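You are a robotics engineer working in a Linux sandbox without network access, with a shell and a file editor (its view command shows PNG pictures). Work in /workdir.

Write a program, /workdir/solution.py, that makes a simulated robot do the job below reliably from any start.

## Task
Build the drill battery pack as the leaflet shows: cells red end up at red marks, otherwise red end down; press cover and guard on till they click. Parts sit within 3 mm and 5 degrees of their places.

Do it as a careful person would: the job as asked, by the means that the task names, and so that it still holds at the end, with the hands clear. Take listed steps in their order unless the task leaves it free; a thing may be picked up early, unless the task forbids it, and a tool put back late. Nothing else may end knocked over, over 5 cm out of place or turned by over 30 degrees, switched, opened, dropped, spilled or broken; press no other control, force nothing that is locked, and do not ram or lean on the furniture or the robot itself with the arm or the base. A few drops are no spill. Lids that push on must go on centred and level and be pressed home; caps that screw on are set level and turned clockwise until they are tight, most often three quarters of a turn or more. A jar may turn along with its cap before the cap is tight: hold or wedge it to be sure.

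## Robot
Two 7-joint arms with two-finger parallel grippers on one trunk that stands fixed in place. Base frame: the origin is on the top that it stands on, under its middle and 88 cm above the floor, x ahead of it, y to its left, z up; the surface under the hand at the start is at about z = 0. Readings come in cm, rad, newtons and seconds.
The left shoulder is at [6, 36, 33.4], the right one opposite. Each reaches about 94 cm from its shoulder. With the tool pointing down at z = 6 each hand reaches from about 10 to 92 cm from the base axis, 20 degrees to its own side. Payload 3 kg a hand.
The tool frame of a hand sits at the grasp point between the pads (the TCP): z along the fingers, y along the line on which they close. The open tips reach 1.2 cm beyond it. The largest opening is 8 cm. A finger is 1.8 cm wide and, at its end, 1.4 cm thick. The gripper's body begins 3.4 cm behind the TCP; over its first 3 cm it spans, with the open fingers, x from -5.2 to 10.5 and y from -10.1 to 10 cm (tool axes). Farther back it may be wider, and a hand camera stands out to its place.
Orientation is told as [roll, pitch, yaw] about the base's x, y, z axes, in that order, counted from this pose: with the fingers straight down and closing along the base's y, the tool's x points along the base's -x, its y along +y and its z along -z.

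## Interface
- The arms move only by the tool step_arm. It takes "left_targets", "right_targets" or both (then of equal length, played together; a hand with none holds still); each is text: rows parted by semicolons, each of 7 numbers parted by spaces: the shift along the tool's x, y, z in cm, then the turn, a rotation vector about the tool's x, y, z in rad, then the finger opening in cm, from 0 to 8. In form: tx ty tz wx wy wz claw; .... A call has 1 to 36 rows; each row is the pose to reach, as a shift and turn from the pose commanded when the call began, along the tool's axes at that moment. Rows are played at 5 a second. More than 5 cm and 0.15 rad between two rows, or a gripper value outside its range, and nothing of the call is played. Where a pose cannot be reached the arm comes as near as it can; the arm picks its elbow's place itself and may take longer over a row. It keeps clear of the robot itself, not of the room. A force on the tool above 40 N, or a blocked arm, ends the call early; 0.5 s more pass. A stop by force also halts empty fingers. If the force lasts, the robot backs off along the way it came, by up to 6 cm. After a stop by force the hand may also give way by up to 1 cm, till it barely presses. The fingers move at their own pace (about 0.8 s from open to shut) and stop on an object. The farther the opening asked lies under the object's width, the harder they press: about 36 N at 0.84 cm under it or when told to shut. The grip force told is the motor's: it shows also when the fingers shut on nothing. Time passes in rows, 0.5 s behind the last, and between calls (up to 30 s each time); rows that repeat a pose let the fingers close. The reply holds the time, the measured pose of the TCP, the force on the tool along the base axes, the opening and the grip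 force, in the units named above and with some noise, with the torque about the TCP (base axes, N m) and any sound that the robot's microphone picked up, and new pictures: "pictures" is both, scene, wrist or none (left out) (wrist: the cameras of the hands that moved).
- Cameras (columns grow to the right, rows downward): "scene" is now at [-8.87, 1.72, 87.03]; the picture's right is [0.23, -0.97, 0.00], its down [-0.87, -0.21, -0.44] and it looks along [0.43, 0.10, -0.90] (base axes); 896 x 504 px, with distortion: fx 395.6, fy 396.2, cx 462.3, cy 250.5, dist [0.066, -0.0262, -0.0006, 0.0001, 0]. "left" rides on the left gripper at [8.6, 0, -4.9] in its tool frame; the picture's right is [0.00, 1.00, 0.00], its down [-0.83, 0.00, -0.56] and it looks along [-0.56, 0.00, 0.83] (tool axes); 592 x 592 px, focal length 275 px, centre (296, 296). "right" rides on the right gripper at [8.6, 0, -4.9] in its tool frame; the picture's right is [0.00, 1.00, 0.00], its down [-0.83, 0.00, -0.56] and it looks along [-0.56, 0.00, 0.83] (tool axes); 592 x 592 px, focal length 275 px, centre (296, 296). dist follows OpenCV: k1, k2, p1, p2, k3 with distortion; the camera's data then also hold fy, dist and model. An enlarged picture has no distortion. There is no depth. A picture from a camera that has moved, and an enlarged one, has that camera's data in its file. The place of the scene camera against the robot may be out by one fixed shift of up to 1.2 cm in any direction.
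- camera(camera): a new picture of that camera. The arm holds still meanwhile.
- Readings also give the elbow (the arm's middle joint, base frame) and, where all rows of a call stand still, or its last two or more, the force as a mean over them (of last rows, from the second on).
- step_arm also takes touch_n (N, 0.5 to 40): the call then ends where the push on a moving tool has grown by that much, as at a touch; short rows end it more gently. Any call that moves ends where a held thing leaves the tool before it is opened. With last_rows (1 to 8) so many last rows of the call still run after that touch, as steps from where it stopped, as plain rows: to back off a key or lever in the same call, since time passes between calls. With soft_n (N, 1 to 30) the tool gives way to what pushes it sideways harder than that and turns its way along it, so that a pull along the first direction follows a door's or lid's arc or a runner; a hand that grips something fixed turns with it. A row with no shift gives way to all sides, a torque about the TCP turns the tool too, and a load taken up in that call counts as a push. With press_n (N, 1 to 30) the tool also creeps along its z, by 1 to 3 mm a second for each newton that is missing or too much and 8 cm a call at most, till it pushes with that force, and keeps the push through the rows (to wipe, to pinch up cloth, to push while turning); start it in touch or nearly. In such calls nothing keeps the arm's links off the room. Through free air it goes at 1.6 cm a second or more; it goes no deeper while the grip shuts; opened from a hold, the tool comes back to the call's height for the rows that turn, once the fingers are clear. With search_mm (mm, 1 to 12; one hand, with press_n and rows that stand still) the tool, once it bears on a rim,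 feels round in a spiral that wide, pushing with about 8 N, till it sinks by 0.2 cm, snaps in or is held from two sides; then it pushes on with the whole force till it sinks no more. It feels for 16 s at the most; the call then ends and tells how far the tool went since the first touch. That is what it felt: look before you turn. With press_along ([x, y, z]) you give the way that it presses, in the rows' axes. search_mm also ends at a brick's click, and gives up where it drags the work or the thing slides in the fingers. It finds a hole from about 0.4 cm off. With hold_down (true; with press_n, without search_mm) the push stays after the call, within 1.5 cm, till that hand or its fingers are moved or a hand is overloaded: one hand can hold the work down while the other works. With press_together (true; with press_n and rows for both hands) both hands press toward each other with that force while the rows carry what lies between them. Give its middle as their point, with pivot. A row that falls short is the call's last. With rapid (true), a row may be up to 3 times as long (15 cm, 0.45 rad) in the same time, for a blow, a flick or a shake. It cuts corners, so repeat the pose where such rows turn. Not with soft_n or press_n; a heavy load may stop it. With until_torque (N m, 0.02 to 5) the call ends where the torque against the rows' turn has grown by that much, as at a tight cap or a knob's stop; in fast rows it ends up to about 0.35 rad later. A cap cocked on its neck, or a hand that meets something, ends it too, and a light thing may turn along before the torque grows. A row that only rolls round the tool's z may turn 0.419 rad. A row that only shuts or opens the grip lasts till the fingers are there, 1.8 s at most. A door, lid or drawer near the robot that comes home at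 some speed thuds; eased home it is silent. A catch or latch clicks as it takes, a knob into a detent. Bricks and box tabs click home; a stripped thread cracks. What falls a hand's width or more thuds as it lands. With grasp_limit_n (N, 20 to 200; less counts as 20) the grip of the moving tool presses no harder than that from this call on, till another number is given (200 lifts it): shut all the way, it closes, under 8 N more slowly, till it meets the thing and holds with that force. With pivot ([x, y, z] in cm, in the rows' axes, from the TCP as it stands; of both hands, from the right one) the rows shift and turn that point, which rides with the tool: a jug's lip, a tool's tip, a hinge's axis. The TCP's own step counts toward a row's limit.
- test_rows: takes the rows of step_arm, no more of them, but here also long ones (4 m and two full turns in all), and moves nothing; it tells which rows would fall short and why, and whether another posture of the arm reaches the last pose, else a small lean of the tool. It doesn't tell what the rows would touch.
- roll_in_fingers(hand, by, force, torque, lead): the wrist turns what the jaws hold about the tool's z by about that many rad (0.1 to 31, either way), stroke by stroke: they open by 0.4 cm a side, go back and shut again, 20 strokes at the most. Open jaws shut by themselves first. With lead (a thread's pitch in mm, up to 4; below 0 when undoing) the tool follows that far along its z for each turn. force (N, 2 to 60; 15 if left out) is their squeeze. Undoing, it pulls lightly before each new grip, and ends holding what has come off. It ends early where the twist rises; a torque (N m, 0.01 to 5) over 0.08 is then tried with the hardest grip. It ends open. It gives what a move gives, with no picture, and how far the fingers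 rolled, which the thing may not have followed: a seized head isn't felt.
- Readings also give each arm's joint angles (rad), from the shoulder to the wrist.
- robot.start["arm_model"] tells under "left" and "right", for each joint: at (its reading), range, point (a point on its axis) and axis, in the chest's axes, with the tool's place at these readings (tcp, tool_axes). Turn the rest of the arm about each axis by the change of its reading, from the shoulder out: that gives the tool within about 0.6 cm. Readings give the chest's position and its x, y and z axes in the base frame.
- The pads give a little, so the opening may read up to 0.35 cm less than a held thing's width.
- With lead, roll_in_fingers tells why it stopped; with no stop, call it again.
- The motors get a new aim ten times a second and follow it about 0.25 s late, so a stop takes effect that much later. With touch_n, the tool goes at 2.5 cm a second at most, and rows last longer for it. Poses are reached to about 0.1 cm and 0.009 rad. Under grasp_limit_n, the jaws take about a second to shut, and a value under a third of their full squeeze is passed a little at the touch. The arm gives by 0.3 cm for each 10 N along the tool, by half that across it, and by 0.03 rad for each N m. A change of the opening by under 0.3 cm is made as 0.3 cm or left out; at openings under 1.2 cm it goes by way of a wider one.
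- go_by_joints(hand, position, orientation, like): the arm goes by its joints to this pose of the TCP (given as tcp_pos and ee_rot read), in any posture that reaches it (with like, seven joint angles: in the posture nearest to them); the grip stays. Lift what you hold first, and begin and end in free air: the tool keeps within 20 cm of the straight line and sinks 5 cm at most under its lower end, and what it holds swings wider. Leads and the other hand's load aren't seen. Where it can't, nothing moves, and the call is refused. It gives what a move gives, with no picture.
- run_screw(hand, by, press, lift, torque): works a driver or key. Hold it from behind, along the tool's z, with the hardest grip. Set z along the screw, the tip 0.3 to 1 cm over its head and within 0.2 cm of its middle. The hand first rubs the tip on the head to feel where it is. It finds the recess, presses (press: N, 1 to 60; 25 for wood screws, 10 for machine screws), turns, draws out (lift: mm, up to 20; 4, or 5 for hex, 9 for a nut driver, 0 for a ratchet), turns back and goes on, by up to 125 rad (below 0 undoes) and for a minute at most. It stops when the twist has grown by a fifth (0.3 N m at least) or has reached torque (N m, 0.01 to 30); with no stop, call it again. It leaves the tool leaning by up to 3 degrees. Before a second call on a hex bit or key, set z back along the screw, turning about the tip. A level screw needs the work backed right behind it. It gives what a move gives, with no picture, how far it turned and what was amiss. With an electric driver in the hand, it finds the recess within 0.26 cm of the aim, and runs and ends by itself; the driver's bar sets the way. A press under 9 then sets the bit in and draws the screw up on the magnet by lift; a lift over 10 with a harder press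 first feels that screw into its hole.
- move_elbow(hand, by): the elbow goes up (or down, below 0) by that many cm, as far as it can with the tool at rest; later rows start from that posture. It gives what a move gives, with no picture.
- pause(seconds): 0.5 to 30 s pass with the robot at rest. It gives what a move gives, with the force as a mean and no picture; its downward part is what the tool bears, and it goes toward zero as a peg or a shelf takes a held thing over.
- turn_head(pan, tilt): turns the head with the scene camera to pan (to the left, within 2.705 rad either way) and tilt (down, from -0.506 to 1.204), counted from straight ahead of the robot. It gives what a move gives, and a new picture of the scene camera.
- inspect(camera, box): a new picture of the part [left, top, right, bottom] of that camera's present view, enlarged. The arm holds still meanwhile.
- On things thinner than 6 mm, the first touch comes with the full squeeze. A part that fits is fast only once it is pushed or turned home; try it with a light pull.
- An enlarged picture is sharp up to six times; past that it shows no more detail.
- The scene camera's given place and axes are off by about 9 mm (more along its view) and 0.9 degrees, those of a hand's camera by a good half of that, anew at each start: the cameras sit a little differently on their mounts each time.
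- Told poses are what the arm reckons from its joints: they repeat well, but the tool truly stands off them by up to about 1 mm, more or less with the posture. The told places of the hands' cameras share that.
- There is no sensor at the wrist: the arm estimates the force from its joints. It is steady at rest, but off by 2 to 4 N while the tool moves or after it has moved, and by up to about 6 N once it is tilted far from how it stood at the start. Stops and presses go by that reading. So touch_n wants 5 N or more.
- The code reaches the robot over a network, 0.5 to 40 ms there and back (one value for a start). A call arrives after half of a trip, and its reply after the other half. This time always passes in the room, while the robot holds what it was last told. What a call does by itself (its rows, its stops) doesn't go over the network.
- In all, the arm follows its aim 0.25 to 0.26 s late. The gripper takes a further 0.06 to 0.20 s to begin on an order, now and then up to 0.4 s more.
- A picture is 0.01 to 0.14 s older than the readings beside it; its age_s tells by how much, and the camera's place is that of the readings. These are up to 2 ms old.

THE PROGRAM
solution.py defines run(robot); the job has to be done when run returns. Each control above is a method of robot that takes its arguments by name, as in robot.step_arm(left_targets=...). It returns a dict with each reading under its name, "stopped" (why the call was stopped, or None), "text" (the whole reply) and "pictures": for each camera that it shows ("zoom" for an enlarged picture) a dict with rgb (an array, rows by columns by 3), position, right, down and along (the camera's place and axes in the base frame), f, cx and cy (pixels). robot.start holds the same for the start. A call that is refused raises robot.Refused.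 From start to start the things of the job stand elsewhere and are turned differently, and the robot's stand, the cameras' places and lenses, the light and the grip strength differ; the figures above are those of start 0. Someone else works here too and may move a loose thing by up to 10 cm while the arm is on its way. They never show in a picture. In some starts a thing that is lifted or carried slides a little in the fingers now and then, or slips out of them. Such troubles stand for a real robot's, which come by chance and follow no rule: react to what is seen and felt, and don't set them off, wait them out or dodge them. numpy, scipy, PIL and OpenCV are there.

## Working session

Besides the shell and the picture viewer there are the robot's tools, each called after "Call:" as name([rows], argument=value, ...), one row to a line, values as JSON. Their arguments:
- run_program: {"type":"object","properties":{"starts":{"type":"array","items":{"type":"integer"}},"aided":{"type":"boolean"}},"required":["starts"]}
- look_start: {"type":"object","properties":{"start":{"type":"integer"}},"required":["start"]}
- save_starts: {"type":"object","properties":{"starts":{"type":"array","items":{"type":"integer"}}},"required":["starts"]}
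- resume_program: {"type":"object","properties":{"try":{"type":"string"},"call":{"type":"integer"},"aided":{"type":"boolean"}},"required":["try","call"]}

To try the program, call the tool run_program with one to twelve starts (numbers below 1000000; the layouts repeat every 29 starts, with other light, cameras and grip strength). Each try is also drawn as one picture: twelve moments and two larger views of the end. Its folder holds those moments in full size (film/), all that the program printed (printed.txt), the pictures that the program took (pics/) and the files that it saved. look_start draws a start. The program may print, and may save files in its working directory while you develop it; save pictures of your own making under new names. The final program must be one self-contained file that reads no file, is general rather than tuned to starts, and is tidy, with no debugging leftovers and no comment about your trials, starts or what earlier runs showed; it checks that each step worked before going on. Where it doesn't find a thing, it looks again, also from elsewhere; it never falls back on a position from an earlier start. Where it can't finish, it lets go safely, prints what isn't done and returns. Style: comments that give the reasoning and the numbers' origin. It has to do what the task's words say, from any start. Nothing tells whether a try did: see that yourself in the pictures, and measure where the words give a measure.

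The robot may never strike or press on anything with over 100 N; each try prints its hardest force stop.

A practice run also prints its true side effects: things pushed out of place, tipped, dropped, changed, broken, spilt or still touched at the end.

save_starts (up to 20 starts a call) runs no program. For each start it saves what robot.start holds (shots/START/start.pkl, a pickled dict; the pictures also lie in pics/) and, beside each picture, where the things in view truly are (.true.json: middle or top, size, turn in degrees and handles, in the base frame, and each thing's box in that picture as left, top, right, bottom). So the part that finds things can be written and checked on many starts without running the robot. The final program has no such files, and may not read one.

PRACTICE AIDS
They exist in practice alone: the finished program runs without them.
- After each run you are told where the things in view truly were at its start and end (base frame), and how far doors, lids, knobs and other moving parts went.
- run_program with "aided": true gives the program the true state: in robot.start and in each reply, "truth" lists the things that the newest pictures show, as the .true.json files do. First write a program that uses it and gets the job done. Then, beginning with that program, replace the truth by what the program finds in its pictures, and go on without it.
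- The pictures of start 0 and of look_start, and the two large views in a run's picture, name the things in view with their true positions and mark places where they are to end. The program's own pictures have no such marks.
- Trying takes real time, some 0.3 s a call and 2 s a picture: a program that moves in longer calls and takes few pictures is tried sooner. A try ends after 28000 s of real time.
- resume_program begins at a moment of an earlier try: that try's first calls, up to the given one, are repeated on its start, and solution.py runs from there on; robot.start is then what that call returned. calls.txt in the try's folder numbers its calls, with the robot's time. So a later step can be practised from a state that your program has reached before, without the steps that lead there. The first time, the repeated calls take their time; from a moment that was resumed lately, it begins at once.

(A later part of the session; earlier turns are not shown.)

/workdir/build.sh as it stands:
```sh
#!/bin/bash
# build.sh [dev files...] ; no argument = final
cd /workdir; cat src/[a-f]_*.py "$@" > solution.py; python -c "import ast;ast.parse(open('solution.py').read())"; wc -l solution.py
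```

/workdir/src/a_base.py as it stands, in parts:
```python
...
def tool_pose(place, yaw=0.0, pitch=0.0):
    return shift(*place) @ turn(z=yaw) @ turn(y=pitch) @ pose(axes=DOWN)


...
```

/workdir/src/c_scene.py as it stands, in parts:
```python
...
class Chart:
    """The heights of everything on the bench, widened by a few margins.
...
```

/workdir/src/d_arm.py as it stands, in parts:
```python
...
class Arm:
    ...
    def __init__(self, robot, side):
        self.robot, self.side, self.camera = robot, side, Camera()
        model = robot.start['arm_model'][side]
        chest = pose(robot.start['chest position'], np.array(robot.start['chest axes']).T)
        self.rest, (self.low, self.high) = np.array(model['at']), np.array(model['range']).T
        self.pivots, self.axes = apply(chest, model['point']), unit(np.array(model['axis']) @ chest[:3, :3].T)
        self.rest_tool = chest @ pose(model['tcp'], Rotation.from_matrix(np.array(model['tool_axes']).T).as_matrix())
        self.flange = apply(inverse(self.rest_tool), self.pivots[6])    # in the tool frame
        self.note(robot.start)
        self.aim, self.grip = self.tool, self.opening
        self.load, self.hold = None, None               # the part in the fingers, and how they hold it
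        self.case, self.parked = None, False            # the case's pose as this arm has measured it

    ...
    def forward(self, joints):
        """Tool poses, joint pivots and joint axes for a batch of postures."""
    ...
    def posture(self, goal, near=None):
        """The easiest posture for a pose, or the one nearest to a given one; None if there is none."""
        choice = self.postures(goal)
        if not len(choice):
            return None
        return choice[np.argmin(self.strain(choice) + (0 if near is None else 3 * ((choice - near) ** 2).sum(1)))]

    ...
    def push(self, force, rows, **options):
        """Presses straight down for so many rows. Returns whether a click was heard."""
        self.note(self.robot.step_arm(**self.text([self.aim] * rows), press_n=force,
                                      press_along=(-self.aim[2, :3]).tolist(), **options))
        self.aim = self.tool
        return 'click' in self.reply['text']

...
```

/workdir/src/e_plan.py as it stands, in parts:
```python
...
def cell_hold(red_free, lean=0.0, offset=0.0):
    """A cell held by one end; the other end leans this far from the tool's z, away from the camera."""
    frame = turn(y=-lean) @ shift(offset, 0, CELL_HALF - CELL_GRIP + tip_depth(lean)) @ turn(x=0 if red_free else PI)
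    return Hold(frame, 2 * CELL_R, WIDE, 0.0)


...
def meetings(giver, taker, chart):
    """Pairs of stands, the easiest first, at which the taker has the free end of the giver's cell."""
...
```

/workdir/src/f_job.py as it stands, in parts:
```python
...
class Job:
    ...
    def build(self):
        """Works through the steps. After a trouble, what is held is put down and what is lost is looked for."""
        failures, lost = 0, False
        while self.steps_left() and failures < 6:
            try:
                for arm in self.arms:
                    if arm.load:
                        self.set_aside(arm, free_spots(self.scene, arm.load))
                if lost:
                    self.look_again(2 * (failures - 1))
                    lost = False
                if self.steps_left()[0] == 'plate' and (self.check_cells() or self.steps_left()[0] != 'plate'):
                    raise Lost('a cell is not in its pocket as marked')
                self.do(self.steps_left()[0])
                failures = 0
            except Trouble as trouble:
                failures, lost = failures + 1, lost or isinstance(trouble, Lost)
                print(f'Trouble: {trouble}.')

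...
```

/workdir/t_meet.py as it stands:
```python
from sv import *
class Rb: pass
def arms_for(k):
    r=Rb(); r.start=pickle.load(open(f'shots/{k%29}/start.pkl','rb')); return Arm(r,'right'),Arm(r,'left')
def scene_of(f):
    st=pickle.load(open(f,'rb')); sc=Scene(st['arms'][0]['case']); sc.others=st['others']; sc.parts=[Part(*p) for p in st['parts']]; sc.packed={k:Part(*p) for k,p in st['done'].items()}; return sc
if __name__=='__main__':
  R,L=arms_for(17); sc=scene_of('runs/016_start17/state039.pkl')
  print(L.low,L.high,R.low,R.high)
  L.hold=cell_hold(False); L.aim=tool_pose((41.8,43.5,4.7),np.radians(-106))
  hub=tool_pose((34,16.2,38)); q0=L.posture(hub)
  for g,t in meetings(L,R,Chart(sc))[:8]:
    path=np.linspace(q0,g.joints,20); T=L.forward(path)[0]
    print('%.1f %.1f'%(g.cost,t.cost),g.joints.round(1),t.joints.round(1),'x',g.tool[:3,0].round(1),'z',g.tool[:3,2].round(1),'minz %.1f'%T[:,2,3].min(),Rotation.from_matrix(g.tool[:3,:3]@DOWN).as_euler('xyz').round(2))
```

Call:
run_program(starts=[16])

```text
start 16: the program crashed; ended at 0 s after 1 calls; force stops 0; side effects: none; picture: runs/018_start16/film.png
truly, at the start (base frame, cm): pack cell middle [32.3, 44.8, 3.1], turned -90.0 degrees; pack cell middle [32.3, 39.6, 3.1], turned 90.0 degrees; pack cell middle [32.3, 34.4, 3.1], turned -90.0 degrees; pack cell middle [32.3, 29.2, 3.1], turned -90.0 degrees; pack cell middle [32.3, 24.0, 3.1], turned 90.0 degrees; pack cell middle [30.3, 49.4, 2.2], turned -75.0 degrees; pack cell middle [38.5, 39.6, 3.1], turned -90.0 degrees; pack cell middle [38.5, 34.4, 3.1], turned 90.0 degrees; pack cell middle [38.5, 29.2, 3.1], turned 90.0 degrees; pack cell middle [39.9, 16.2, 3.1], turned 126.0 degrees; link plate middle [22.5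, -16.1, 3.2], turned 126.0 degrees; pack cover middle [37.4, -9.2, 4.5], turned -90.0 degrees; contact guard middle [23.2, 0.3, 1.7], turned 170.0 degrees; tire inflator plug middle [69.7, 15.0, 20.0], turned -90.0 degrees; hydraulic press ram middle [57.0, 72.0, 26.8], slid to 0.0 (shut 0.0, open 7.0); tire inflator air chuck middle [54.0, 2.0, 14.3], turned -90.0 degrees
truly, at the end (base frame, cm): pack cell middle [32.3, 44.8, 3.1], turned -90.0 degrees; pack cell middle [32.3, 39.6, 3.1], turned 90.0 degrees; pack cell middle [32.3, 34.4, 3.1], turned -90.0 degrees; pack cell middle [32.3, 29.2, 3.1], turned -90.0 degrees; pack cell middle [32.3, 24.0, 3.1], turned 90.0 degrees; pack cell middle [30.3, 49.4, 2.2], turned -75.0 degrees; pack cell middle [38.5, 39.6, 3.1], turned -90.0 degrees; pack cell middle [38.5, 34.4, 3.1], turned 90.0 degrees; pack cell middle [38.5, 29.2, 3.1], turned 90.0 degrees; pack cell middle [39.9, 16.2, 3.1], turned 126.0 degrees; link plate middle [22.5, -16.1, 3.2], turned 126.0 degrees; pack cover middle [37.4, -9.2, 4.5], turned -90.0 degrees; contact guard middle [23.2, 0.3, 1.7], turned 170.0 degrees; tire inflator plug middle [69.7, 15.0, 20.0], turned -90.0 degrees; hydraulic press ram middle [57.0, 72.0, 26.8], slid to 0.0 (shut 0.0, open 7.0); tire inflator air chuck middle [54.0, 2.0, 14.3], turned -90.0 degrees
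truly, parts that move: hydraulic press ram slides from 0 (shut) to 70 (open) mm: 0 at the start, 0 to 0 on the way, 0 at the end
Traceback (most recent call last):
  File "solution.py", line 1557, in run
    try: _run(Spy(robot))
         ~~~~^^^^^^^^^^^^
  File "solution.py", line 1482, in run
    Job(robot).run()
    ~~~~~~~~~~~~~~^^
  File "solution.py", line 1474, in run
    self.survey()
    ~~~~~~~~~~~^^
  File "solution.py", line 1215, in survey
    arm.glide(shift(x=38 - arm.aim[0, 3]) @ arm.aim, pace=4)
    ~~~~~~~~~^^^^^^^^^^^^^^^^^^^^^^^^^^^^^^^^^^^^^^^^^^^^^^^
  File "solution.py", line 842, in glide
    self.note(self.robot.step_arm(**self.text(part), **options))
              ~~~~~~~~~~~~~~~~~~~^^^^^^^^^^^^^^^^^^^^^^^^^^^^^^
  File "solution.py", line 1498, in f
    try: r = a(**k)
             ~^^^^^
Refused: 8.02 is not a number from 0 to 8
```

```bash
cd /workdir && sed -i 's/self.aim, self.grip = self.tool, self.opening$/self.aim, self.grip = self.tool, 8.0/' src/d_arm.py && sed -i 's/            except Trouble as trouble:/            except (Trouble, self.robot.Refused) as trouble:/' src/f_job.py && ./build.sh src/dev_hooks.py
```

```text
1567 solution.py
```

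Call:
run_program(starts=[16])

```text
start 16: the program ran to its end; ended at 488 s after 281 calls; force stops 0; side effects: none; picture: runs/019_start16/film.png
truly, at the start (base frame, cm): pack cell middle [32.3, 44.8, 3.1], turned -90.0 degrees; pack cell middle [32.3, 39.6, 3.1], turned 90.0 degrees; pack cell middle [32.3, 34.4, 3.1], turned -90.0 degrees; pack cell middle [32.3, 29.2, 3.1], turned -90.0 degrees; pack cell middle [32.3, 24.0, 3.1], turned 90.0 degrees; pack cell middle [30.3, 49.4, 2.2], turned -75.0 degrees; pack cell middle [38.5, 39.6, 3.1], turned -90.0 degrees; pack cell middle [38.5, 34.4, 3.1], turned 90.0 degrees; pack cell middle [38.5, 29.2, 3.1], turned 90.0 degrees; pack cell middle [39.9, 16.2, 3.1], turned 126.0 degrees; link plate middle [22.5, -16.1, 3.2], turned 126.0 degrees; pack cover middle [37.4, -9.2, 4.5], turned -90.0 degrees; contact guard middle [23.2, 0.3, 1.7], turned 170.0 degrees; tire inflator plug middle [69.7, 15.0, 20.0], turned -90.0 degrees; hydraulic press ram middle [57.0, 72.0, 26.8], slid to 0.0 (shut 0.0, open 7.0); tire inflator air chuck middle [54.0, 2.0, 14.3], turned -90.0 degrees
truly, at the end (base frame, cm): link plate middle [27.7, 13.1, 7.8], turned -90.0 degrees; pack cover middle [27.7, 13.1, 5.7], turned -90.0 degrees; contact guard middle [27.7, 10.5, 10.1], turned 90.0 degrees; arbor press lever middle [59.9, -37.3, 35.0], turned to -0.0 degrees (shut 0.0, open 110.0); hydraulic press ram middle [57.0, 72.0, 26.8], slid to 0.0 (shut 0.0, open 7.0); bench vise moving jaw middle [34.0, -73.4, 8.7], slid to 0.0 (shut -4.0, open 5.9)
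truly, parts that move: hydraulic press ram slides from 0 (shut) to 70 (open) mm: 0 at the start, 0 to 0 on the way, 0 at the end; tire inflator pressure dial turns from 0 (shut) to 120 (open) degrees: 0 at the start, 0 to 0 on the way, 0 at the end; tire inflator start button slides from 0 (shut) to 4 (open) mm: -0 at the start, -0 to -0 on the way, -0 at the end; bench vise moving jaw slides from -40 (shut) to 59 (open) mm: 0 at the start, 0 to 0 on the way, 0 at the end; measuring drawer slides from 0 (shut) to 352 (open) mm: 0 at the start, 0 to 0 on the way, 0 at the end; spanners drawer slides from 0 (shut) to 352 (open) mm: 0 at the start, 0 to 0 on the way, 0 at the end; arbor press lever turns from 0 (shut) to 110 (open) degrees: -0 at the start, -0 to -0 on the way, -0 at the end
The pack is built.
```

```bash
cd /workdir; grep "route\|TROUBLE\|held\|lowered\|pushed\|cells\|REFUSED" runs/019_start16/log.txt | cut -c1-130 | head -70; awk '/STEP plate/{c++} c>=1' runs/019_start16/log.txt | cut -c1-420
```

```text
 route cell [32.376 24.054  3.05 ] [ 0.  0. -1.] r c0.1 tilt0.00 yaw45 -> r c0.4 tilt0.00 yaw-0
  held 0.92 (1) [ 0.038 -0.02  -0.079] [-0.006 -0.005  0.   ]
  lowered 0.08 [-0.006 -0.003 -0.078  0.003 -0.     0.004]
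 route cell [32.322 29.202  3.062] [-0. -0.  1.] r c0.1 tilt0.00 yaw31 -> r c0.3 tilt0.00 yaw-90
  held 0.98 (1) [ 0.105 -0.026 -0.053] [-0.001  0.002 -0.   ]
  lowered 1.79 [ 0.024  0.012 -1.792  0.001 -0.003  0.002]
  #65 100.8 step r [29.97 15.55  4.9 ] o2.17 F [0.1, 1.5, 0.8] q [ 1.1  0.5 -0.   2.1  0.   0.4 -0.5] {'press_n': 10, 'search_mm':
  pushed False part z 0.23 [-0.02, 0.04, 0.05]
 route cell [38.527 29.219  3.05 ] [-0.  0. -1.] r c0.1 tilt0.00 yaw90 -> r c0.1 tilt0.00 yaw90
  held 0.93 (1) [ 0.123 -0.024 -0.099] [-0.002 -0.002 -0.   ]
  lowered 1.82 [ 0.034 -0.028 -1.818  0.001  0.004 -0.001]
  #79 126.9 step r [29.96 12.93  4.85] o2.17 F [-0.1, 1.2, 0.2] q [ 1.1  0.5  0.   2.2 -0.   0.4 -0.4] {'press_n': 10, 'search_mm'
  pushed False part z 0.23 [-0.01, -0.12, 0.09]
 route cell [32.31  34.392  3.044] [-0. -0.  1.] r c0.1 tilt0.00 yaw90 -> r c0.1 tilt0.00 yaw90
  go_by_joints REFUSED it found no way there; nothing moved
  held 0.98 (1) [ 0.067 -0.019 -0.046] [-0.004 -0.    -0.   ]
  lowered 1.79 [ 0.033 -0.066 -1.795 -0.004 -0.    -0.001]
  #94 155.0 step r [29.81 10.24  4.9 ] o2.17 F [1.0, 0.9, 0.9] q [ 1.1  0.5 -0.   2.3  0.   0.3 -0.5] {'press_n': 10, 'search_mm':
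  pushed False part z 0.22 [0.15, -0.06, 0.21]
 route cell [38.554 34.458  3.05 ] [ 0.  0. -1.] r c0.3 tilt0.00 yaw61 -> r c0.9 tilt0.00 yaw90
  held 0.97 (1) [ 0.142 -0.024 -0.02 ] [-0.003 -0.001 -0.   ]
  lowered 0.09 [ 0.039 -0.019 -0.089  0.004  0.001  0.002]
 route cell [39.947 16.186  3.008] [-0.  0.  1.] r c0.9 tilt0.20 yaw-47 -> r c0.2 tilt0.20 yaw-0
  held 0.90 (1) [ 0.091 -0.014 -0.096] [-0.008  0.004  0.002]
  lowered 1.79 [-0.314  0.002 -1.763  0.004  0.     0.003]
  #121 203.5 step r [25.88 18.13  5.01] o2.17 F [0.0, 1.4, -0.6] q [ 1.3  0.6 -0.   2.1 -0.4  0.4  1.6] {'press_n': 10, 'search_mm
  pushed False part z 0.21 [0.0, -0.11, 0.01]
 route cell [32.341 39.715  3.05 ] [ 0.  0. -1.] r c0.1 tilt0.20 yaw45 -> r c1.9 tilt0.20 yaw-90
  go_by_joints REFUSED it found no way there; nothing moved
  go_by_joints REFUSED it found no way there; nothing moved
  go_by_joints REFUSED it found no way there; nothing moved
  held 0.89 (1) [-0.533  0.001  0.562] [ 0.007  0.149 -0.002]
  held 0.92 (1) [-0.06   0.01   0.066] [-0.    -0.006 -0.   ]
  lowered 1.68 [-0.658  0.043 -1.547 -0.     0.003  0.004]
  #140 239.9 step r [25.73 16.06  5.62] o2.17 F [0.7, -1.9, 2.0] q [ 1.1  0.6  0.2  1.9 -0.3  1.  -3.3] {'press_n': 10, 'search_mm
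  pushed False part z 0.36 [0.1, -0.01, 0.17]
 route cell [38.51  39.597  3.04 ] [-0.  0.  1.] l c0.3 tilt0.25 yaw43 -> l c2.8 tilt0.25 yaw-90
  held 0.86 (1) [ 0.151  0.023 -0.146] [ 0.004 -0.005  0.001]
  lowered 1.94 [ 0.534  0.026 -1.867 -0.     0.003 -0.001]
  #156 279.6 step l [25.82 12.86  5.03] o2.17 F [-0.7, 3.1, 1.4] q [ 0.7  0.1  0.2  2.8 -0.5  0.4 -0.3] {'press_n': 10, 'search_mm
  pushed False part z 0.29 [-0.16, -0.04, -0.17]
 route cell [32.286 44.813  3.054] [-0. -0.  1.] l c1.3 tilt0.45 yaw-15 -> r c1.6 tilt0.00 yaw90
  go_by_joints REFUSED it found no way there; nothing moved
  go_by_joints REFUSED it found no way there; nothing moved
  go_by_joints REFUSED it found no way there; nothing moved
  go_by_joints REFUSED it found no way there; nothing moved
  go_by_joints REFUSED it found no way there; nothing moved
  go_by_joints REFUSED it found no way there; nothing moved
  go_by_joints REFUSED it found no way there; nothing moved
  go_by_joints REFUSED it found no way there; nothing moved
 TROUBLE the left hand has no clear way
  go_by_joints REFUSED it found no way there; nothing moved
  go_by_joints REFUSED it found no way there; nothing moved
  go_by_joints REFUSED it found no way there; nothing moved
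  go_by_joints REFUSED it found no way there; nothing moved
  go_by_joints REFUSED it found no way there; nothing moved
  go_by_joints REFUSED it found no way there; nothing moved
  go_by_joints REFUSED it found no way there; nothing moved
  go_by_joints REFUSED it found no way there; nothing moved
 TROUBLE the left hand has no clear way
  held 0.92 (1) [-0.179 -0.029  0.114] [ 0.006 -0.005  0.002]
  held 0.95 (1) [-0.089 -0.031  0.09 ] [-0.     0.001 -0.   ]
  lowered 0.07 [-0.016 -0.007 -0.069 -0.     0.004  0.004]
 route cell [30.333 49.396  2.168] [-0. -0.  1.] l c0.7 tilt0.65 yaw-46 -> l c2.6 tilt0.65 yaw-90
  held 0.76 (1) [ 0.151  0.024 -0.135] [0.003 0.004 0.002]
  lowered 0.18 [ 0.115  0.028 -0.134  0.003  0.001 -0.001]
  cells [0.0, 0.94, 0.95, 0.0, 0.85, 0.0, 0.0, 0.94, 0.0, 0.94, 0.86, 0.0, 0.78, 0.0, 0.0, 0.94, 0.0, 0.94, 0.95, 0.0] 0
 route plate [ 22.42  -16.189   0.848] [-0.  0.  1.] l c0.6 tilt0.00 yaw-144 -> l c2.0 tilt0.00 yaw-0
  held 0.78 (2) [0.024 0.015 0.003] [-0.003  0.001  0.004]
  lowered -0.06 [ 0.02  -0.018  0.064 -0.003 -0.001  0.004]
STEP plate after call 206 cpu 22
 route plate [ 22.42  -16.189   0.848] [-0.  0.  1.] l c0.6 tilt0.00 yaw-144 -> l c2.0 tilt0.00 yaw-0
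  #207 383.9 go_b r [ 34.02 -16.21  38.  ] o2.85 F [0.3, 0.4, 0.7] q [ 0.6 -0.7 -0.   2.6 -0.   1.2  0.6]  
  #208 386.9 go_b r [ 28.   -55.85  48.  ] o2.85 F [0.7, 0.4, 0.8] q [-0.7 -0.8  0.   2.4  0.   1.6 -0.7]  
  #209 390.0 go_b l [33.99 16.14 37.97] o2.85 F [-0.2, 2.0, -0.4] q [ 0.6 -0.7 -0.   2.6 -0.   1.2  0.6]  
  #210 393.2 go_b l [ 20.88 -14.08  16.  ] o2.85 F [0.7, 1.1, -0.3] q [ 1.2  0.2  0.1  2.3 -0.   0.6 -1.2]  
  #211 394.6 step l [ 20.91 -14.08   9.3 ] o4.07 F [0.3, -0.5, -0.6] q [ 1.2  0.3  0.1  2.3 -0.1  0.5 -1.2]  
  #212 camera
  refit 0.87 [0.129 0.053 0.011] [0.002 0.001 0.005]
  #214 397.9 step l [ 20.99 -14.04   3.38] o4.07 F [0.6, 1.0, 0.2] q [ 1.2  0.5  0.1  2.3 -0.1  0.4 -1.1] {'touch_n': 8} 
  #215 399.1 step l [ 20.99 -14.04   3.38] o2.55 F [0.8, 1.0, 1.0] q [ 1.2  0.5  0.1  2.3 -0.1  0.4 -1.1]  
  #216 400.5 step l [ 21.02 -14.01  16.  ] o2.55 F [0.8, 0.3, -2.1] q [ 1.1  0.2  0.1  2.3 -0.   0.6 -1.2]  
  #217 403.9 go_b l [27.78 10.45 15.97] o2.55 F [0.9, 0.3, -0.8] q [ 0.7 -0.3  0.2  2.9  0.1  0.5  0.8]  
  #218 404.8 step l [27.78 10.46 13.14] o2.55 F [0.6, 1.3, -0.6] q [ 0.7 -0.2  0.2  2.9  0.1  0.4  0.8]  
  #219 inspect
  held 0.78 (2) [0.024 0.015 0.003] [-0.003  0.001  0.004]
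  #220 408.4 step l [27.82 10.4   8.08] o2.55 F [0.5, 1.5, 0.5] q [ 0.6  0.   0.2  2.9 -0.   0.2  0.9] {'touch_n': 8} stopped in row 13 (left hand): the force on the tool changed by as much as was asked; the commanded pose now lies on the row's line, as far along as the tool got
  lowered -0.06 [ 0.02  -0.018  0.064 -0.003 -0.001  0.004]
  #221 409.5 step l [27.81 10.4   8.07] o3.15 F [0.6, 1.0, -0.3] q [ 0.6  0.   0.2  2.9 -0.   0.2  0.9]  
  #222 410.9 step l [27.82 10.45 15.99] o3.15 F [0.6, 0.5, -1.0] q [ 0.7 -0.3  0.2  2.9  0.1  0.5  0.8]  
STEP cover after call 222 cpu 23
 route cover [37.416 -9.262  0.875] [-0. -0.  1.] r c0.6 tilt0.00 yaw-0 -> r c0.6 tilt0.00 yaw-0
  #223 414.1 go_b l [27.94 55.79 48.06] o3.15 F [1.0, 0.0, 0.4] q [-0.7 -0.8  0.   2.4  0.   1.6 -0.7]  
  #224 417.1 go_b r [ 37.41 -11.85  39.95] o2.85 F [-0.1, -2.2, 0.7] q [ 0.6 -0.5  0.1  2.4  0.   1.2  0.6]  
  #225 419.6 step r [ 37.39 -11.88  13.34] o4.86 F [0.0, -0.4, 1.2] q [ 0.5 -0.   0.1  2.7  0.   0.4  0.7]  
  #226 camera
  refit 0.84 [0.012 0.042 0.037] [-0.004 -0.001  0.003]
  #228 422.9 step r [ 37.45 -11.84   7.36] o4.86 F [0.2, 0.1, 1.6] q [ 0.5  0.2  0.1  2.7 -0.1  0.2  0.7] {'touch_n': 8} 
  #229 424.3 step r [ 37.44 -11.83   7.37] o3.38 F [-0.1, -0.1, 2.7] q [ 0.5  0.2  0.1  2.7 -0.1  0.3  0.7]  
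  #230 425.9 step r [ 37.39 -11.9   22.  ] o3.38 F [0.6, 0.3, -1.9] q [ 0.5 -0.3  0.1  2.7  0.1  0.7  0.6]  
  #231 428.1 go_b r [27.8  10.39 21.97] o3.38 F [0.5, -0.9, -0.4] q [ 0.7  0.1  0.4  2.3 -0.   0.8  1.2]  
  #232 429.7 step r [27.8  10.36 19.67] o3.38 F [-0.1, -1.2, 0.9] q [ 0.7  0.1  0.4  2.3 -0.1  0.7  1.2]  
  #233 inspect
  held 0.96 (1) [ 0.014 -0.025 -0.003] [-0.001  0.007 -0.001]
  #234 435.9 step r [27.83 10.38  8.72] o3.38 F [0.8, -0.9, 1.7] q [ 0.8  0.4  0.3  2.3 -0.2  0.5  1.3] {'touch_n': 8} stopped in row 26 (right hand): the force on the tool changed by as much as was asked; the commanded pose now lies on the row's line, as far along as the tool got
  lowered 0.05 [-0.068 -0.056 -0.048  0.     0.003 -0.004]
  #235 438.0 step r [27.82 10.4   8.7 ] o3.38 F [1.6, -2.8, 4.5] q [ 0.8  0.4  0.3  2.3 -0.2  0.5  1.3] {'press_n': 6} 
  pushed False part z -1.07 [0.08, -0.01, 0.18]
  #236 440.2 step r [27.84 10.42  8.69] o3.38 F [-0.9, -2.8, 9.3] q [ 0.8  0.4  0.3  2.3 -0.2  0.5  1.3] {'press_n': 12} 
  pushed False part z -1.08 [0.06, 0.04, 0.14]
  #237 442.3 step r [27.86 10.49  8.66] o3.38 F [-1.8, -5.7, 18.5] q [ 0.8  0.4  0.3  2.3 -0.2  0.5  1.3] {'press_n': 20} 
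  pushed False part z -1.11 [0.01, 0.09, 0.17]
  #238 444.5 step r [27.87 10.46  8.56] o3.38 F [-2.7, -12.1, 28.9] q [ 0.8  0.4  0.3  2.3 -0.2  0.5  1.3] {'press_n': 30} heard: snap
  pushed False part z -1.21 [-0.04, 0.07, 0.17]
  #239 446.6 step r [27.84 10.47  8.57] o3.38 F [2.1, -1.4, 1.6] q [ 0.8  0.4  0.3  2.3 -0.2  0.5  1.3] {'press_n': 3} 
  pushed False part z -1.20 [0.12, -0.09, 0.15]
  #240 447.7 step r [27.82 10.45  8.48] o3.99 F [0.2, 0.7, 1.1] q [ 0.9  0.4  0.3  2.3 -0.2  0.5  1.3]  
  #241 449.1 step r [27.76 10.44 15.91] o3.99 F [1.1, -0.5, -1.0] q [ 0.8  0.2  0.3  2.4 -0.1  0.6  1.2]  
STEP guard after call 241 cpu 24
 route guard [23.201  0.285  0.925] [ 0. -0.  1.] r c1.8 tilt0.25 yaw79 -> r c0.7 tilt0.25 yaw-0
  #242 453.1 go_b r [23.25  0.34 16.04] o3.99 F [0.5, 0.5, 0.6] q [ 1.3 -0.1 -0.1  2.9  0.2  0.2 -0.4]  
  #243 454.4 step r [23.22  0.37  8.59] o4.79 F [0.8, -0.7, 0.8] q [ 1.4  0.2 -0.1  2.7  1.2  0.  -1.3]  
  #244 camera
  refit 0.92 [0.027 0.048 0.017] [-0.    -0.     0.012]
  #246 458.6 step r [23.17  0.28  2.59] o4.79 F [1.4, -0.1, 0.3] q [ 1.4  0.4 -0.1  2.5  2.   0.  -2. ] {'touch_n': 8} 
  #247 459.9 step r [23.17  0.29  2.58] o3.34 F [1.4, -0.1, 0.4] q [ 1.4  0.4 -0.1  2.5  2.   0.  -2. ]  
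  #248 461.7 step r [23.16  0.3  15.96] o3.34 F [0.8, 0.1, -0.5] q [ 1.3 -0.1 -0.2  2.9  0.2  0.2 -0.5]  
  #249 465.1 go_b r [27.77 10.4  16.01] o3.34 F [0.4, -1.7, 0.1] q [ 1.1  0.2  0.1  2.4 -0.5  0.5  1.6]  
  #250 466.1 step r [27.81 10.42 14.06] o3.34 F [0.8, -1.0, 0.4] q [ 1.1  0.2  0.   2.4 -0.5  0.5  1.6]  
  #251 inspect
  held 1.00 (1) [-0.181 -0.019  0.115] [ 0.001 -0.02   0.001]
  #252 468.6 step r [27.76 10.43 11.16] o3.34 F [2.2, 0.8, 0.5] q [ 1.1  0.3  0.   2.4 -0.5  0.4  1.6] {'touch_n': 8} stopped in row 8 (right hand): the force on the tool changed by as much as was asked; the commanded pose now lies on the row's line, as far along as the tool got
  lowered 0.03 [-0.138  0.011 -0.002 -0.007 -0.002 -0.002]
  #253 470.8 step r [27.73 10.48 11.11] o3.34 F [1.4, -1.3, 6.3] q [ 1.1  0.3  0.   2.4 -0.5  0.4  1.6] {'press_n': 6} 
  pushed False part z 6.08 [0.08, -0.2, 0.07]
  #254 472.9 step r [27.71 10.48 11.09] o3.34 F [1.7, -0.9, 11.7] q [ 1.1  0.3  0.   2.4 -0.5  0.4  1.6] {'press_n': 12} 
  pushed False part z 6.06 [0.03, -0.21, 0.08]
  #255 475.0 step r [27.75 10.47 10.99] o3.34 F [3.5, -5.0, 20.0] q [ 1.1  0.3  0.   2.4 -0.6  0.4  1.6] {'press_n': 20} heard: snap
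  pushed False part z 5.96 [-0.06, -0.22, 0.11]
  #256 477.2 step r [27.74 10.48 10.98] o3.34 F [2.9, -8.7, 29.8] q [ 1.1  0.3  0.   2.4 -0.6  0.4  1.6] {'press_n': 30} 
  pushed False part z 5.95 [-0.11, -0.16, 0.14]
  #257 479.3 step r [27.74 10.47 10.99] o3.34 F [4.1, 2.8, 2.7] q [ 1.1  0.3  0.   2.4 -0.6  0.4  1.6] {'press_n': 3} 
  pushed False part z 5.96 [0.07, -0.23, 0.1]
  #258 480.9 step r [27.73 10.47 10.99] o4.03 F [1.0, 0.1, 1.5] q [ 1.1  0.3  0.   2.4 -0.6  0.4  1.6]  
  #259 482.2 step r [27.62 10.35 16.82] o4.03 F [0.5, -1.3, -1.6] q [ 1.1  0.1  0.1  2.4 -0.4  0.6  1.5]  
  #260 484.2 step r [27.59 10.27 40.06] o4.03 F [0.9, -0.5, 0.3] q [ 1.1 -0.2  0.1  2.1 -0.2  1.1  1.3]  
  #261 487.9 go_b r [ 27.97 -55.84  47.99] o4.03 F [2.1, 0.3, 0.4] q [-0.7 -0.8  0.   2.4 -0.   1.6 -0.7]  
END cpu 26
```

View /workdir/runs/019_start16/film.png

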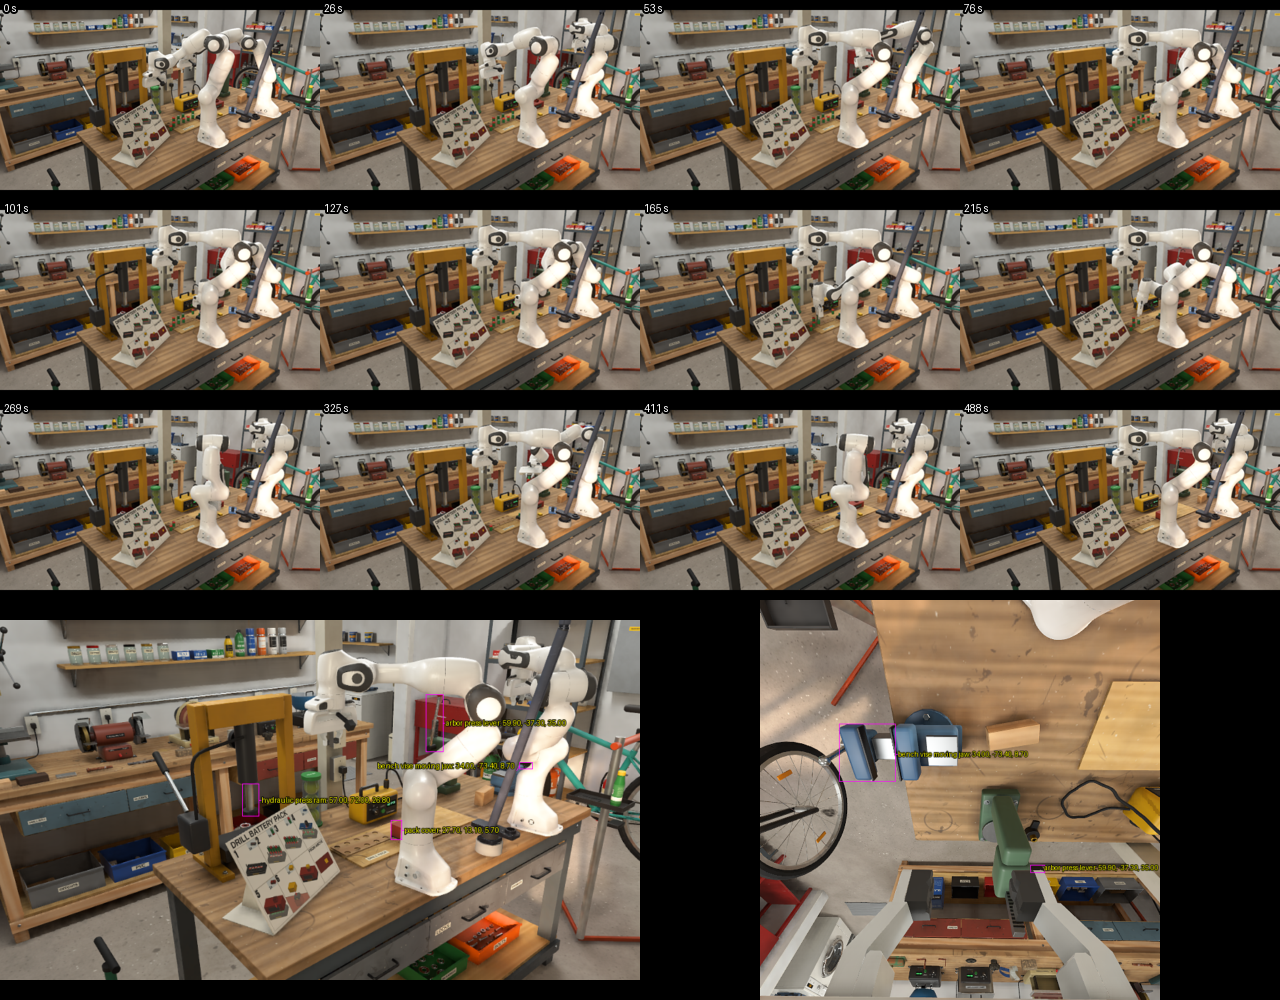

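```bash
cd /workdir
grep " cal \|search_mm" runs/019_start16/log.txt | sed 's/F \[.*search_mm.: 3}//' | cut -c1-200; grep -B2 "search_mm" runs/019_start16/log.txt | grep touch_n | cut -c1-60; sed -n '/route cell \[32.286/,/STEP/p' runs/019_start16/log.txt | grep -v REFUSED| cut -c1-130; cat > tmp/x.py <<'E'
from t_meet import *
R,L=arms_for(16); sc=scene_of('runs/019_start16/state039.pkl')
L.hold=cell_hold(False,.45); L.aim=tool_pose((32,44,4.7),np.radians(-15),.45)
hub=tool_pose((34,16.2,38)); q0=L.posture(hub)
for g,t in meetings(L,R,Chart(sc))[:8]:
    path=np.linspace(q0,g.joints,20); T,P,_=L.forward(path)
    print('%.1f %.1f'%(g.cost,t.cost),g.joints.round(1),t.joints.round(1),'x',g.tool[:3,0].round(1),'z',g.tool[:3,2].round(1),'minz %.1f'%T[:,2,3].min(),'wrist',P[-1,4].round(0),'flange',P[-1,6].round(0))
E
python tmp/x.py
```

```text
 cal left [27.802 13.025  3.333] -1.5687465784527468 [-0.139  0.124 -1.156 -0.002  0.007 -0.001]
 cal right [27.803 13.001  3.321] -1.5735685964833408 [-0.596 -0.257  0.119  0.004 -0.007 -0.003]
  #65 100.8 step r [29.97 15.55  4.9 ] o2.17  the right tool went since the first touch: [0.09, -0.24, 0.02] | stopped in row 3 (right hand): it sank and bears again, or is held from two sides; the co
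  #79 126.9 step r [29.96 12.93  4.85] o2.17  the right tool went since the first touch: [0.08, -0.21, 0.02] | stopped in row 3 (right hand): it sank and bears again, or is held from two sides; the co
  #94 155.0 step r [29.81 10.24  4.9 ] o2.17  the right tool went since the first touch: [-0.08, -0.18, 0.03] | stopped in row 3 (right hand): it sank and bears again, or is held from two sides; the c
  #121 203.5 step r [25.88 18.13  5.01] o2.17  the right tool went since the first touch: [0.05, -0.21, 0.03] | stopped in row 3 (right hand): it sank and bears again, or is held from two sides; the c
  #140 239.9 step r [25.73 16.06  5.62] o2.17  the right tool went since the first touch: [-0.04, -0.52, -1.45] | stopped in row 3 (right hand): it sank and bears again, or is held from two sides; the
  #156 279.6 step l [25.82 12.86  5.03] o2.17  the left tool went since the first touch: [0.14, -0.07, 0.01] | stopped in row 3 (left hand): it sank and bears again, or is held from two sides; the com
  #64 93.7 step r [29.84 15.71  6.61] o2.17 F [0.4, -0.5, -0
  #78 119.4 step r [29.87 13.09  6.59] o2.17 F [0.9, -0.8, -
  #93 147.9 step r [29.9  10.39  6.62] o2.17 F [1.7, -1.2, -
  #120 195.9 step r [25.8  18.33  6.74] o2.17 F [1.2, -0.3, 
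  #139 234.3 step r [25.75 16.54  7.08] o2.17 F [0.2, -2.8, 
  #155 269.4 step l [25.72 12.95  6.83] o2.17 F [2.1, 2.4, -
 route cell [32.286 44.813  3.054] [-0. -0.  1.] l c1.3 tilt0.45 yaw-15 -> r c1.6 tilt0.00 yaw90
  #159 286.1 go_b l [32.29 44.84 15.99] o2.74 F [1.2, 0.8, -0.2] q [-0.3 -0.3  0.1  2.8 -0.2  1.  -0.3]  
  #160 287.2 step l [32.31 44.78 10.7 ] o3.53 F [0.6, 0.9, 0.2] q [-0.3 -0.1  0.1  2.8 -0.3  0.8 -0.3]  
  #161 camera
  refit 0.86 [ 0.022 -0.012  0.008] [ 0.001 -0.     0.001]
  #163 290.7 step l [32.3  44.79  4.7 ] o3.53 F [0.3, 1.7, -0.6] q [-0.3  0.2  0.1  2.8 -0.4  0.6 -0.2] {'touch_n': 8} 
  #164 292.2 step l [32.31 44.79  4.7 ] o2.17 F [0.4, 1.9, -0.5] q [-0.3  0.2  0.1  2.8 -0.4  0.6 -0.2]  
  #165 295.2 step l [32.22 44.73 40.  ] o2.17 F [0.7, -0.3, -1.2] q [-0.3 -0.6  0.1  2.5 -0.2  1.7 -0.5]  
  #166 297.8 go_b l [33.96 16.21 37.97] o2.17 F [1.1, 0.9, -0.6] q [ 0.6 -0.7 -0.   2.6 -0.   1.2  0.6]  
  #167 298.8 step l [33.97 16.16 39.98] o2.17 F [-0.1, 0.4, -0.5] q [ 0.6 -0.7 -0.   2.5 -0.   1.3  0.6]  
 TROUBLE the left hand has no clear way
  #168 300.0 go_b l [33.99 16.15 38.02] o2.17 F [0.8, 0.6, -0.5] q [ 0.6 -0.7 -0.   2.6 -0.   1.2  0.6]  
  #169 301.0 step l [33.96 16.17 39.99] o2.17 F [0.5, 0.0, -0.9] q [ 0.6 -0.7 -0.   2.5 -0.   1.3  0.6]  
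 TROUBLE the left hand has no clear way
  #170 306.9 go_b l [37.31  1.24 29.06] o2.17 F [-1.1, 0.5, 1.7] q [ 1.4 -0.2 -0.7  2.9  2.6  1.3 -3. ]  
  #171 310.0 go_b r [ 34.03 -16.14  37.97] o2.77 F [1.1, -1.7, 0.9] q [ 0.6 -0.7 -0.   2.6 -0.   1.2  0.6]  
  #172 312.1 go_b r [41.31 -6.05 34.72] o2.77 F [-0.3, -0.1, -0.4] q [ 0.7 -0.2 -0.3  2.4  1.   1.3  1.1]  
  #173 312.9 step l [37.3   1.23 29.06] o2.17 F [-1.1, 0.6, 1.5] q [ 1.4 -0.2 -0.7  2.9  2.6  1.3 -3. ]  
  #174 313.8 step r [40.56 -4.61 33.64] o3.57 F [1.4, 0.7, 0.5] q [ 0.7 -0.2 -0.3  2.4  1.   1.2  1.1]  
  #175 inspect
  held 0.92 (1) [-0.179 -0.029  0.114] [ 0.006 -0.005  0.002]
  #176 316.6 step r [38.5  -1.05 30.97] o3.57 F [1.3, -0.6, 0.8] q [ 0.8 -0.2 -0.2  2.4  1.1  1.1  1.1] {'touch_n': 8} 
  #177 317.9 step r [38.52 -1.05 30.97] o2.17 F [2.2, -0.1, 0.5] q [ 0.8 -0.2 -0.2  2.4  1.1  1.1  1.1]  
  #178 319.1 step l [37.32  1.2  29.05] o3.65 F [-1.0, 0.3, 2.3] q [ 1.4 -0.2 -0.7  2.9  2.6  1.3 -3. ]  
  #179 320.6 step l [34.25  7.44 27.93] o3.65 F [-1.4, 0.2, 2.0] q [ 1.5 -0.6 -1.2  3.   2.4  1.1 -3.2]  
  #180 324.9 go_b l [27.97 55.83 48.  ] o3.65 F [0.4, 1.3, -1.0] q [-0.7 -0.8  0.   2.4 -0.   1.6 -0.7]  
  #181 332.1 go_b r [25.75 10.35 15.98] o2.17 F [1.7, -1.2, 0.6] q [ 0.7  0.2  0.5  2.4 -0.1  0.6 -3.4]  
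  #182 333.2 step r [25.72 10.37 10.85] o2.17 F [1.5, -1.4, 1.5] q [ 0.7  0.3  0.5  2.4 -0.3  0.5 -3.3]  
  #183 inspect
  held 0.95 (1) [-0.089 -0.031  0.09 ] [-0.     0.001 -0.   ]
  #184 337.1 step r [25.75 10.44  5.03] o2.17 F [0.4, -0.8, 2.5] q [ 0.8  0.5  0.4  2.3 -0.4  0.4 -3.2] {'touch_n': 8} stopped in 
  lowered 0.07 [-0.016 -0.007 -0.069 -0.     0.004  0.004]
  #185 338.2 step r [25.75 10.44  5.02] o2.85 F [0.5, -0.9, 1.6] q [ 0.8  0.5  0.4  2.3 -0.4  0.4 -3.2]  
  #186 339.9 step r [25.77 10.45 16.04] o2.85 F [1.3, -0.2, -0.6] q [ 0.6  0.2  0.6  2.4 -0.2  0.6 -3.4]  
STEP (2, -1) after call 186 cpu 21Traceback (most recent call last):
  File "/workdir/tmp/x.py", line 2, in <module>
    R,L=arms_for(16); sc=scene_of('runs/019_start16/state039.pkl')
                         ~~~~~~~~^^^^^^^^^^^^^^^^^^^^^^^^^^^^^^^^^
  File "/workdir/t_meet.py", line 6, in scene_of
    st=pickle.load(open(f,'rb')); sc=Scene(st['arms'][0]['case']); sc.others=st['others']; sc.parts=[Part(*p) for p in st['parts']]; sc.packed={k:Part(*p) for k,p in st['done'].items()}; return sc
                   ~~~~^^^^^^^^
FileNotFoundError: [Errno 2] No such file or directory: 'runs/019_start16/state039.pkl'
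```

```bash
cd /workdir && ls runs/019_start16/*.pkl; sed -i 's/state039/state040/' tmp/x.py; python tmp/x.py
```

```text
runs/019_start16/held219.pkl
runs/019_start16/held233.pkl
runs/019_start16/held251.pkl
runs/019_start16/state040.pkl
runs/019_start16/state206.pkl
runs/019_start16/state222.pkl
runs/019_start16/state241.pkl
runs/019_start16/views040.pkl
2.1 0.6 [ 1.3 -0.4 -0.6  2.8  2.6  0.9  1.8] [ 0.6 -0.1 -0.1  2.7  2.   1.3 -1. ] x [ 0.9  0.4 -0.1] z [ 0.4 -0.9 -0. ] minz 30.0 wrist [28. 19. 40.] flange [34. 11. 30.]
2.9 0.2 [ 0.4  0.3  0.   2.6  2.   2.1 -1.6] [ 0.3 -0.1  0.2  2.4  1.1  1.2 -0.5] x [-1.  -0.1 -0.2] z [-0.  -0.8  0.5] minz 29.1 wrist [36. 23. 25.] flange [38. 10. 24.]
3.8 0.4 [ 1.4 -0.3 -0.8  2.9  2.6  1.3 -3. ] [ 0.9 -0.1 -0.4  2.4  1.1  1.1  1.1] x [-0.  -0.2 -1. ] z [ 0.4 -0.9  0.2] minz 29.1 wrist [27. 21. 35.] flange [33. 10. 28.]
3.5 0.7 [0.1 0.2 0.3 2.7 2.1 1.9 0.4] [ 0.4 -0.1  0.1  2.7  2.   1.3 -2.5] x [0.1 0.4 0.9] z [ 0.  -0.9  0.4] minz 29.3 wrist [35. 24. 29.] flange [38. 11. 26.]
0.2 4.3 [ 0.7 -0.2 -0.1  2.4  0.6  1.  -1.7] [-0.   0.3  0.6  2.8  2.6  2.  -0. ] x [ 0.3  0.8 -0.5] z [-0.3 -0.4 -0.9] minz 30.9 wrist [36. 13. 50.] flange [41.  5. 40.]
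4.5 0.4 [ 0.3  0.7  0.3  2.6  2.4  2.6 -0.2] [ 0.9 -0.1 -0.4  2.4  1.1  1.1  1.1] x [-0.3  0.8  0.5] z [ 0.3 -0.4  0.9] minz 29.1 wrist [30. 18. 15.] flange [35.  5. 20.]
4.2 0.7 [-0.2 -0.4  0.8  2.7  1.7  1.1 -2.1] [ 0.4 -0.1  0.1  2.7  2.   1.3 -2.5] x [-0.1  0.4 -0.9] z [-0.  -0.9 -0.4] minz 30.0 wrist [32. 18. 44.] flange [38. 11. 34.]
4.9 0.4 [-0.6  0.3  1.1  2.9  2.5  1.8  1.8] [ 1.1 -0.4 -0.4  2.6  1.4  0.6 -0.4] x [ 0.9  0.3 -0.3] z [ 0.4 -0.8  0.5] minz 25.2 wrist [28. 21. 27.] flange [34.  9. 24.]
```

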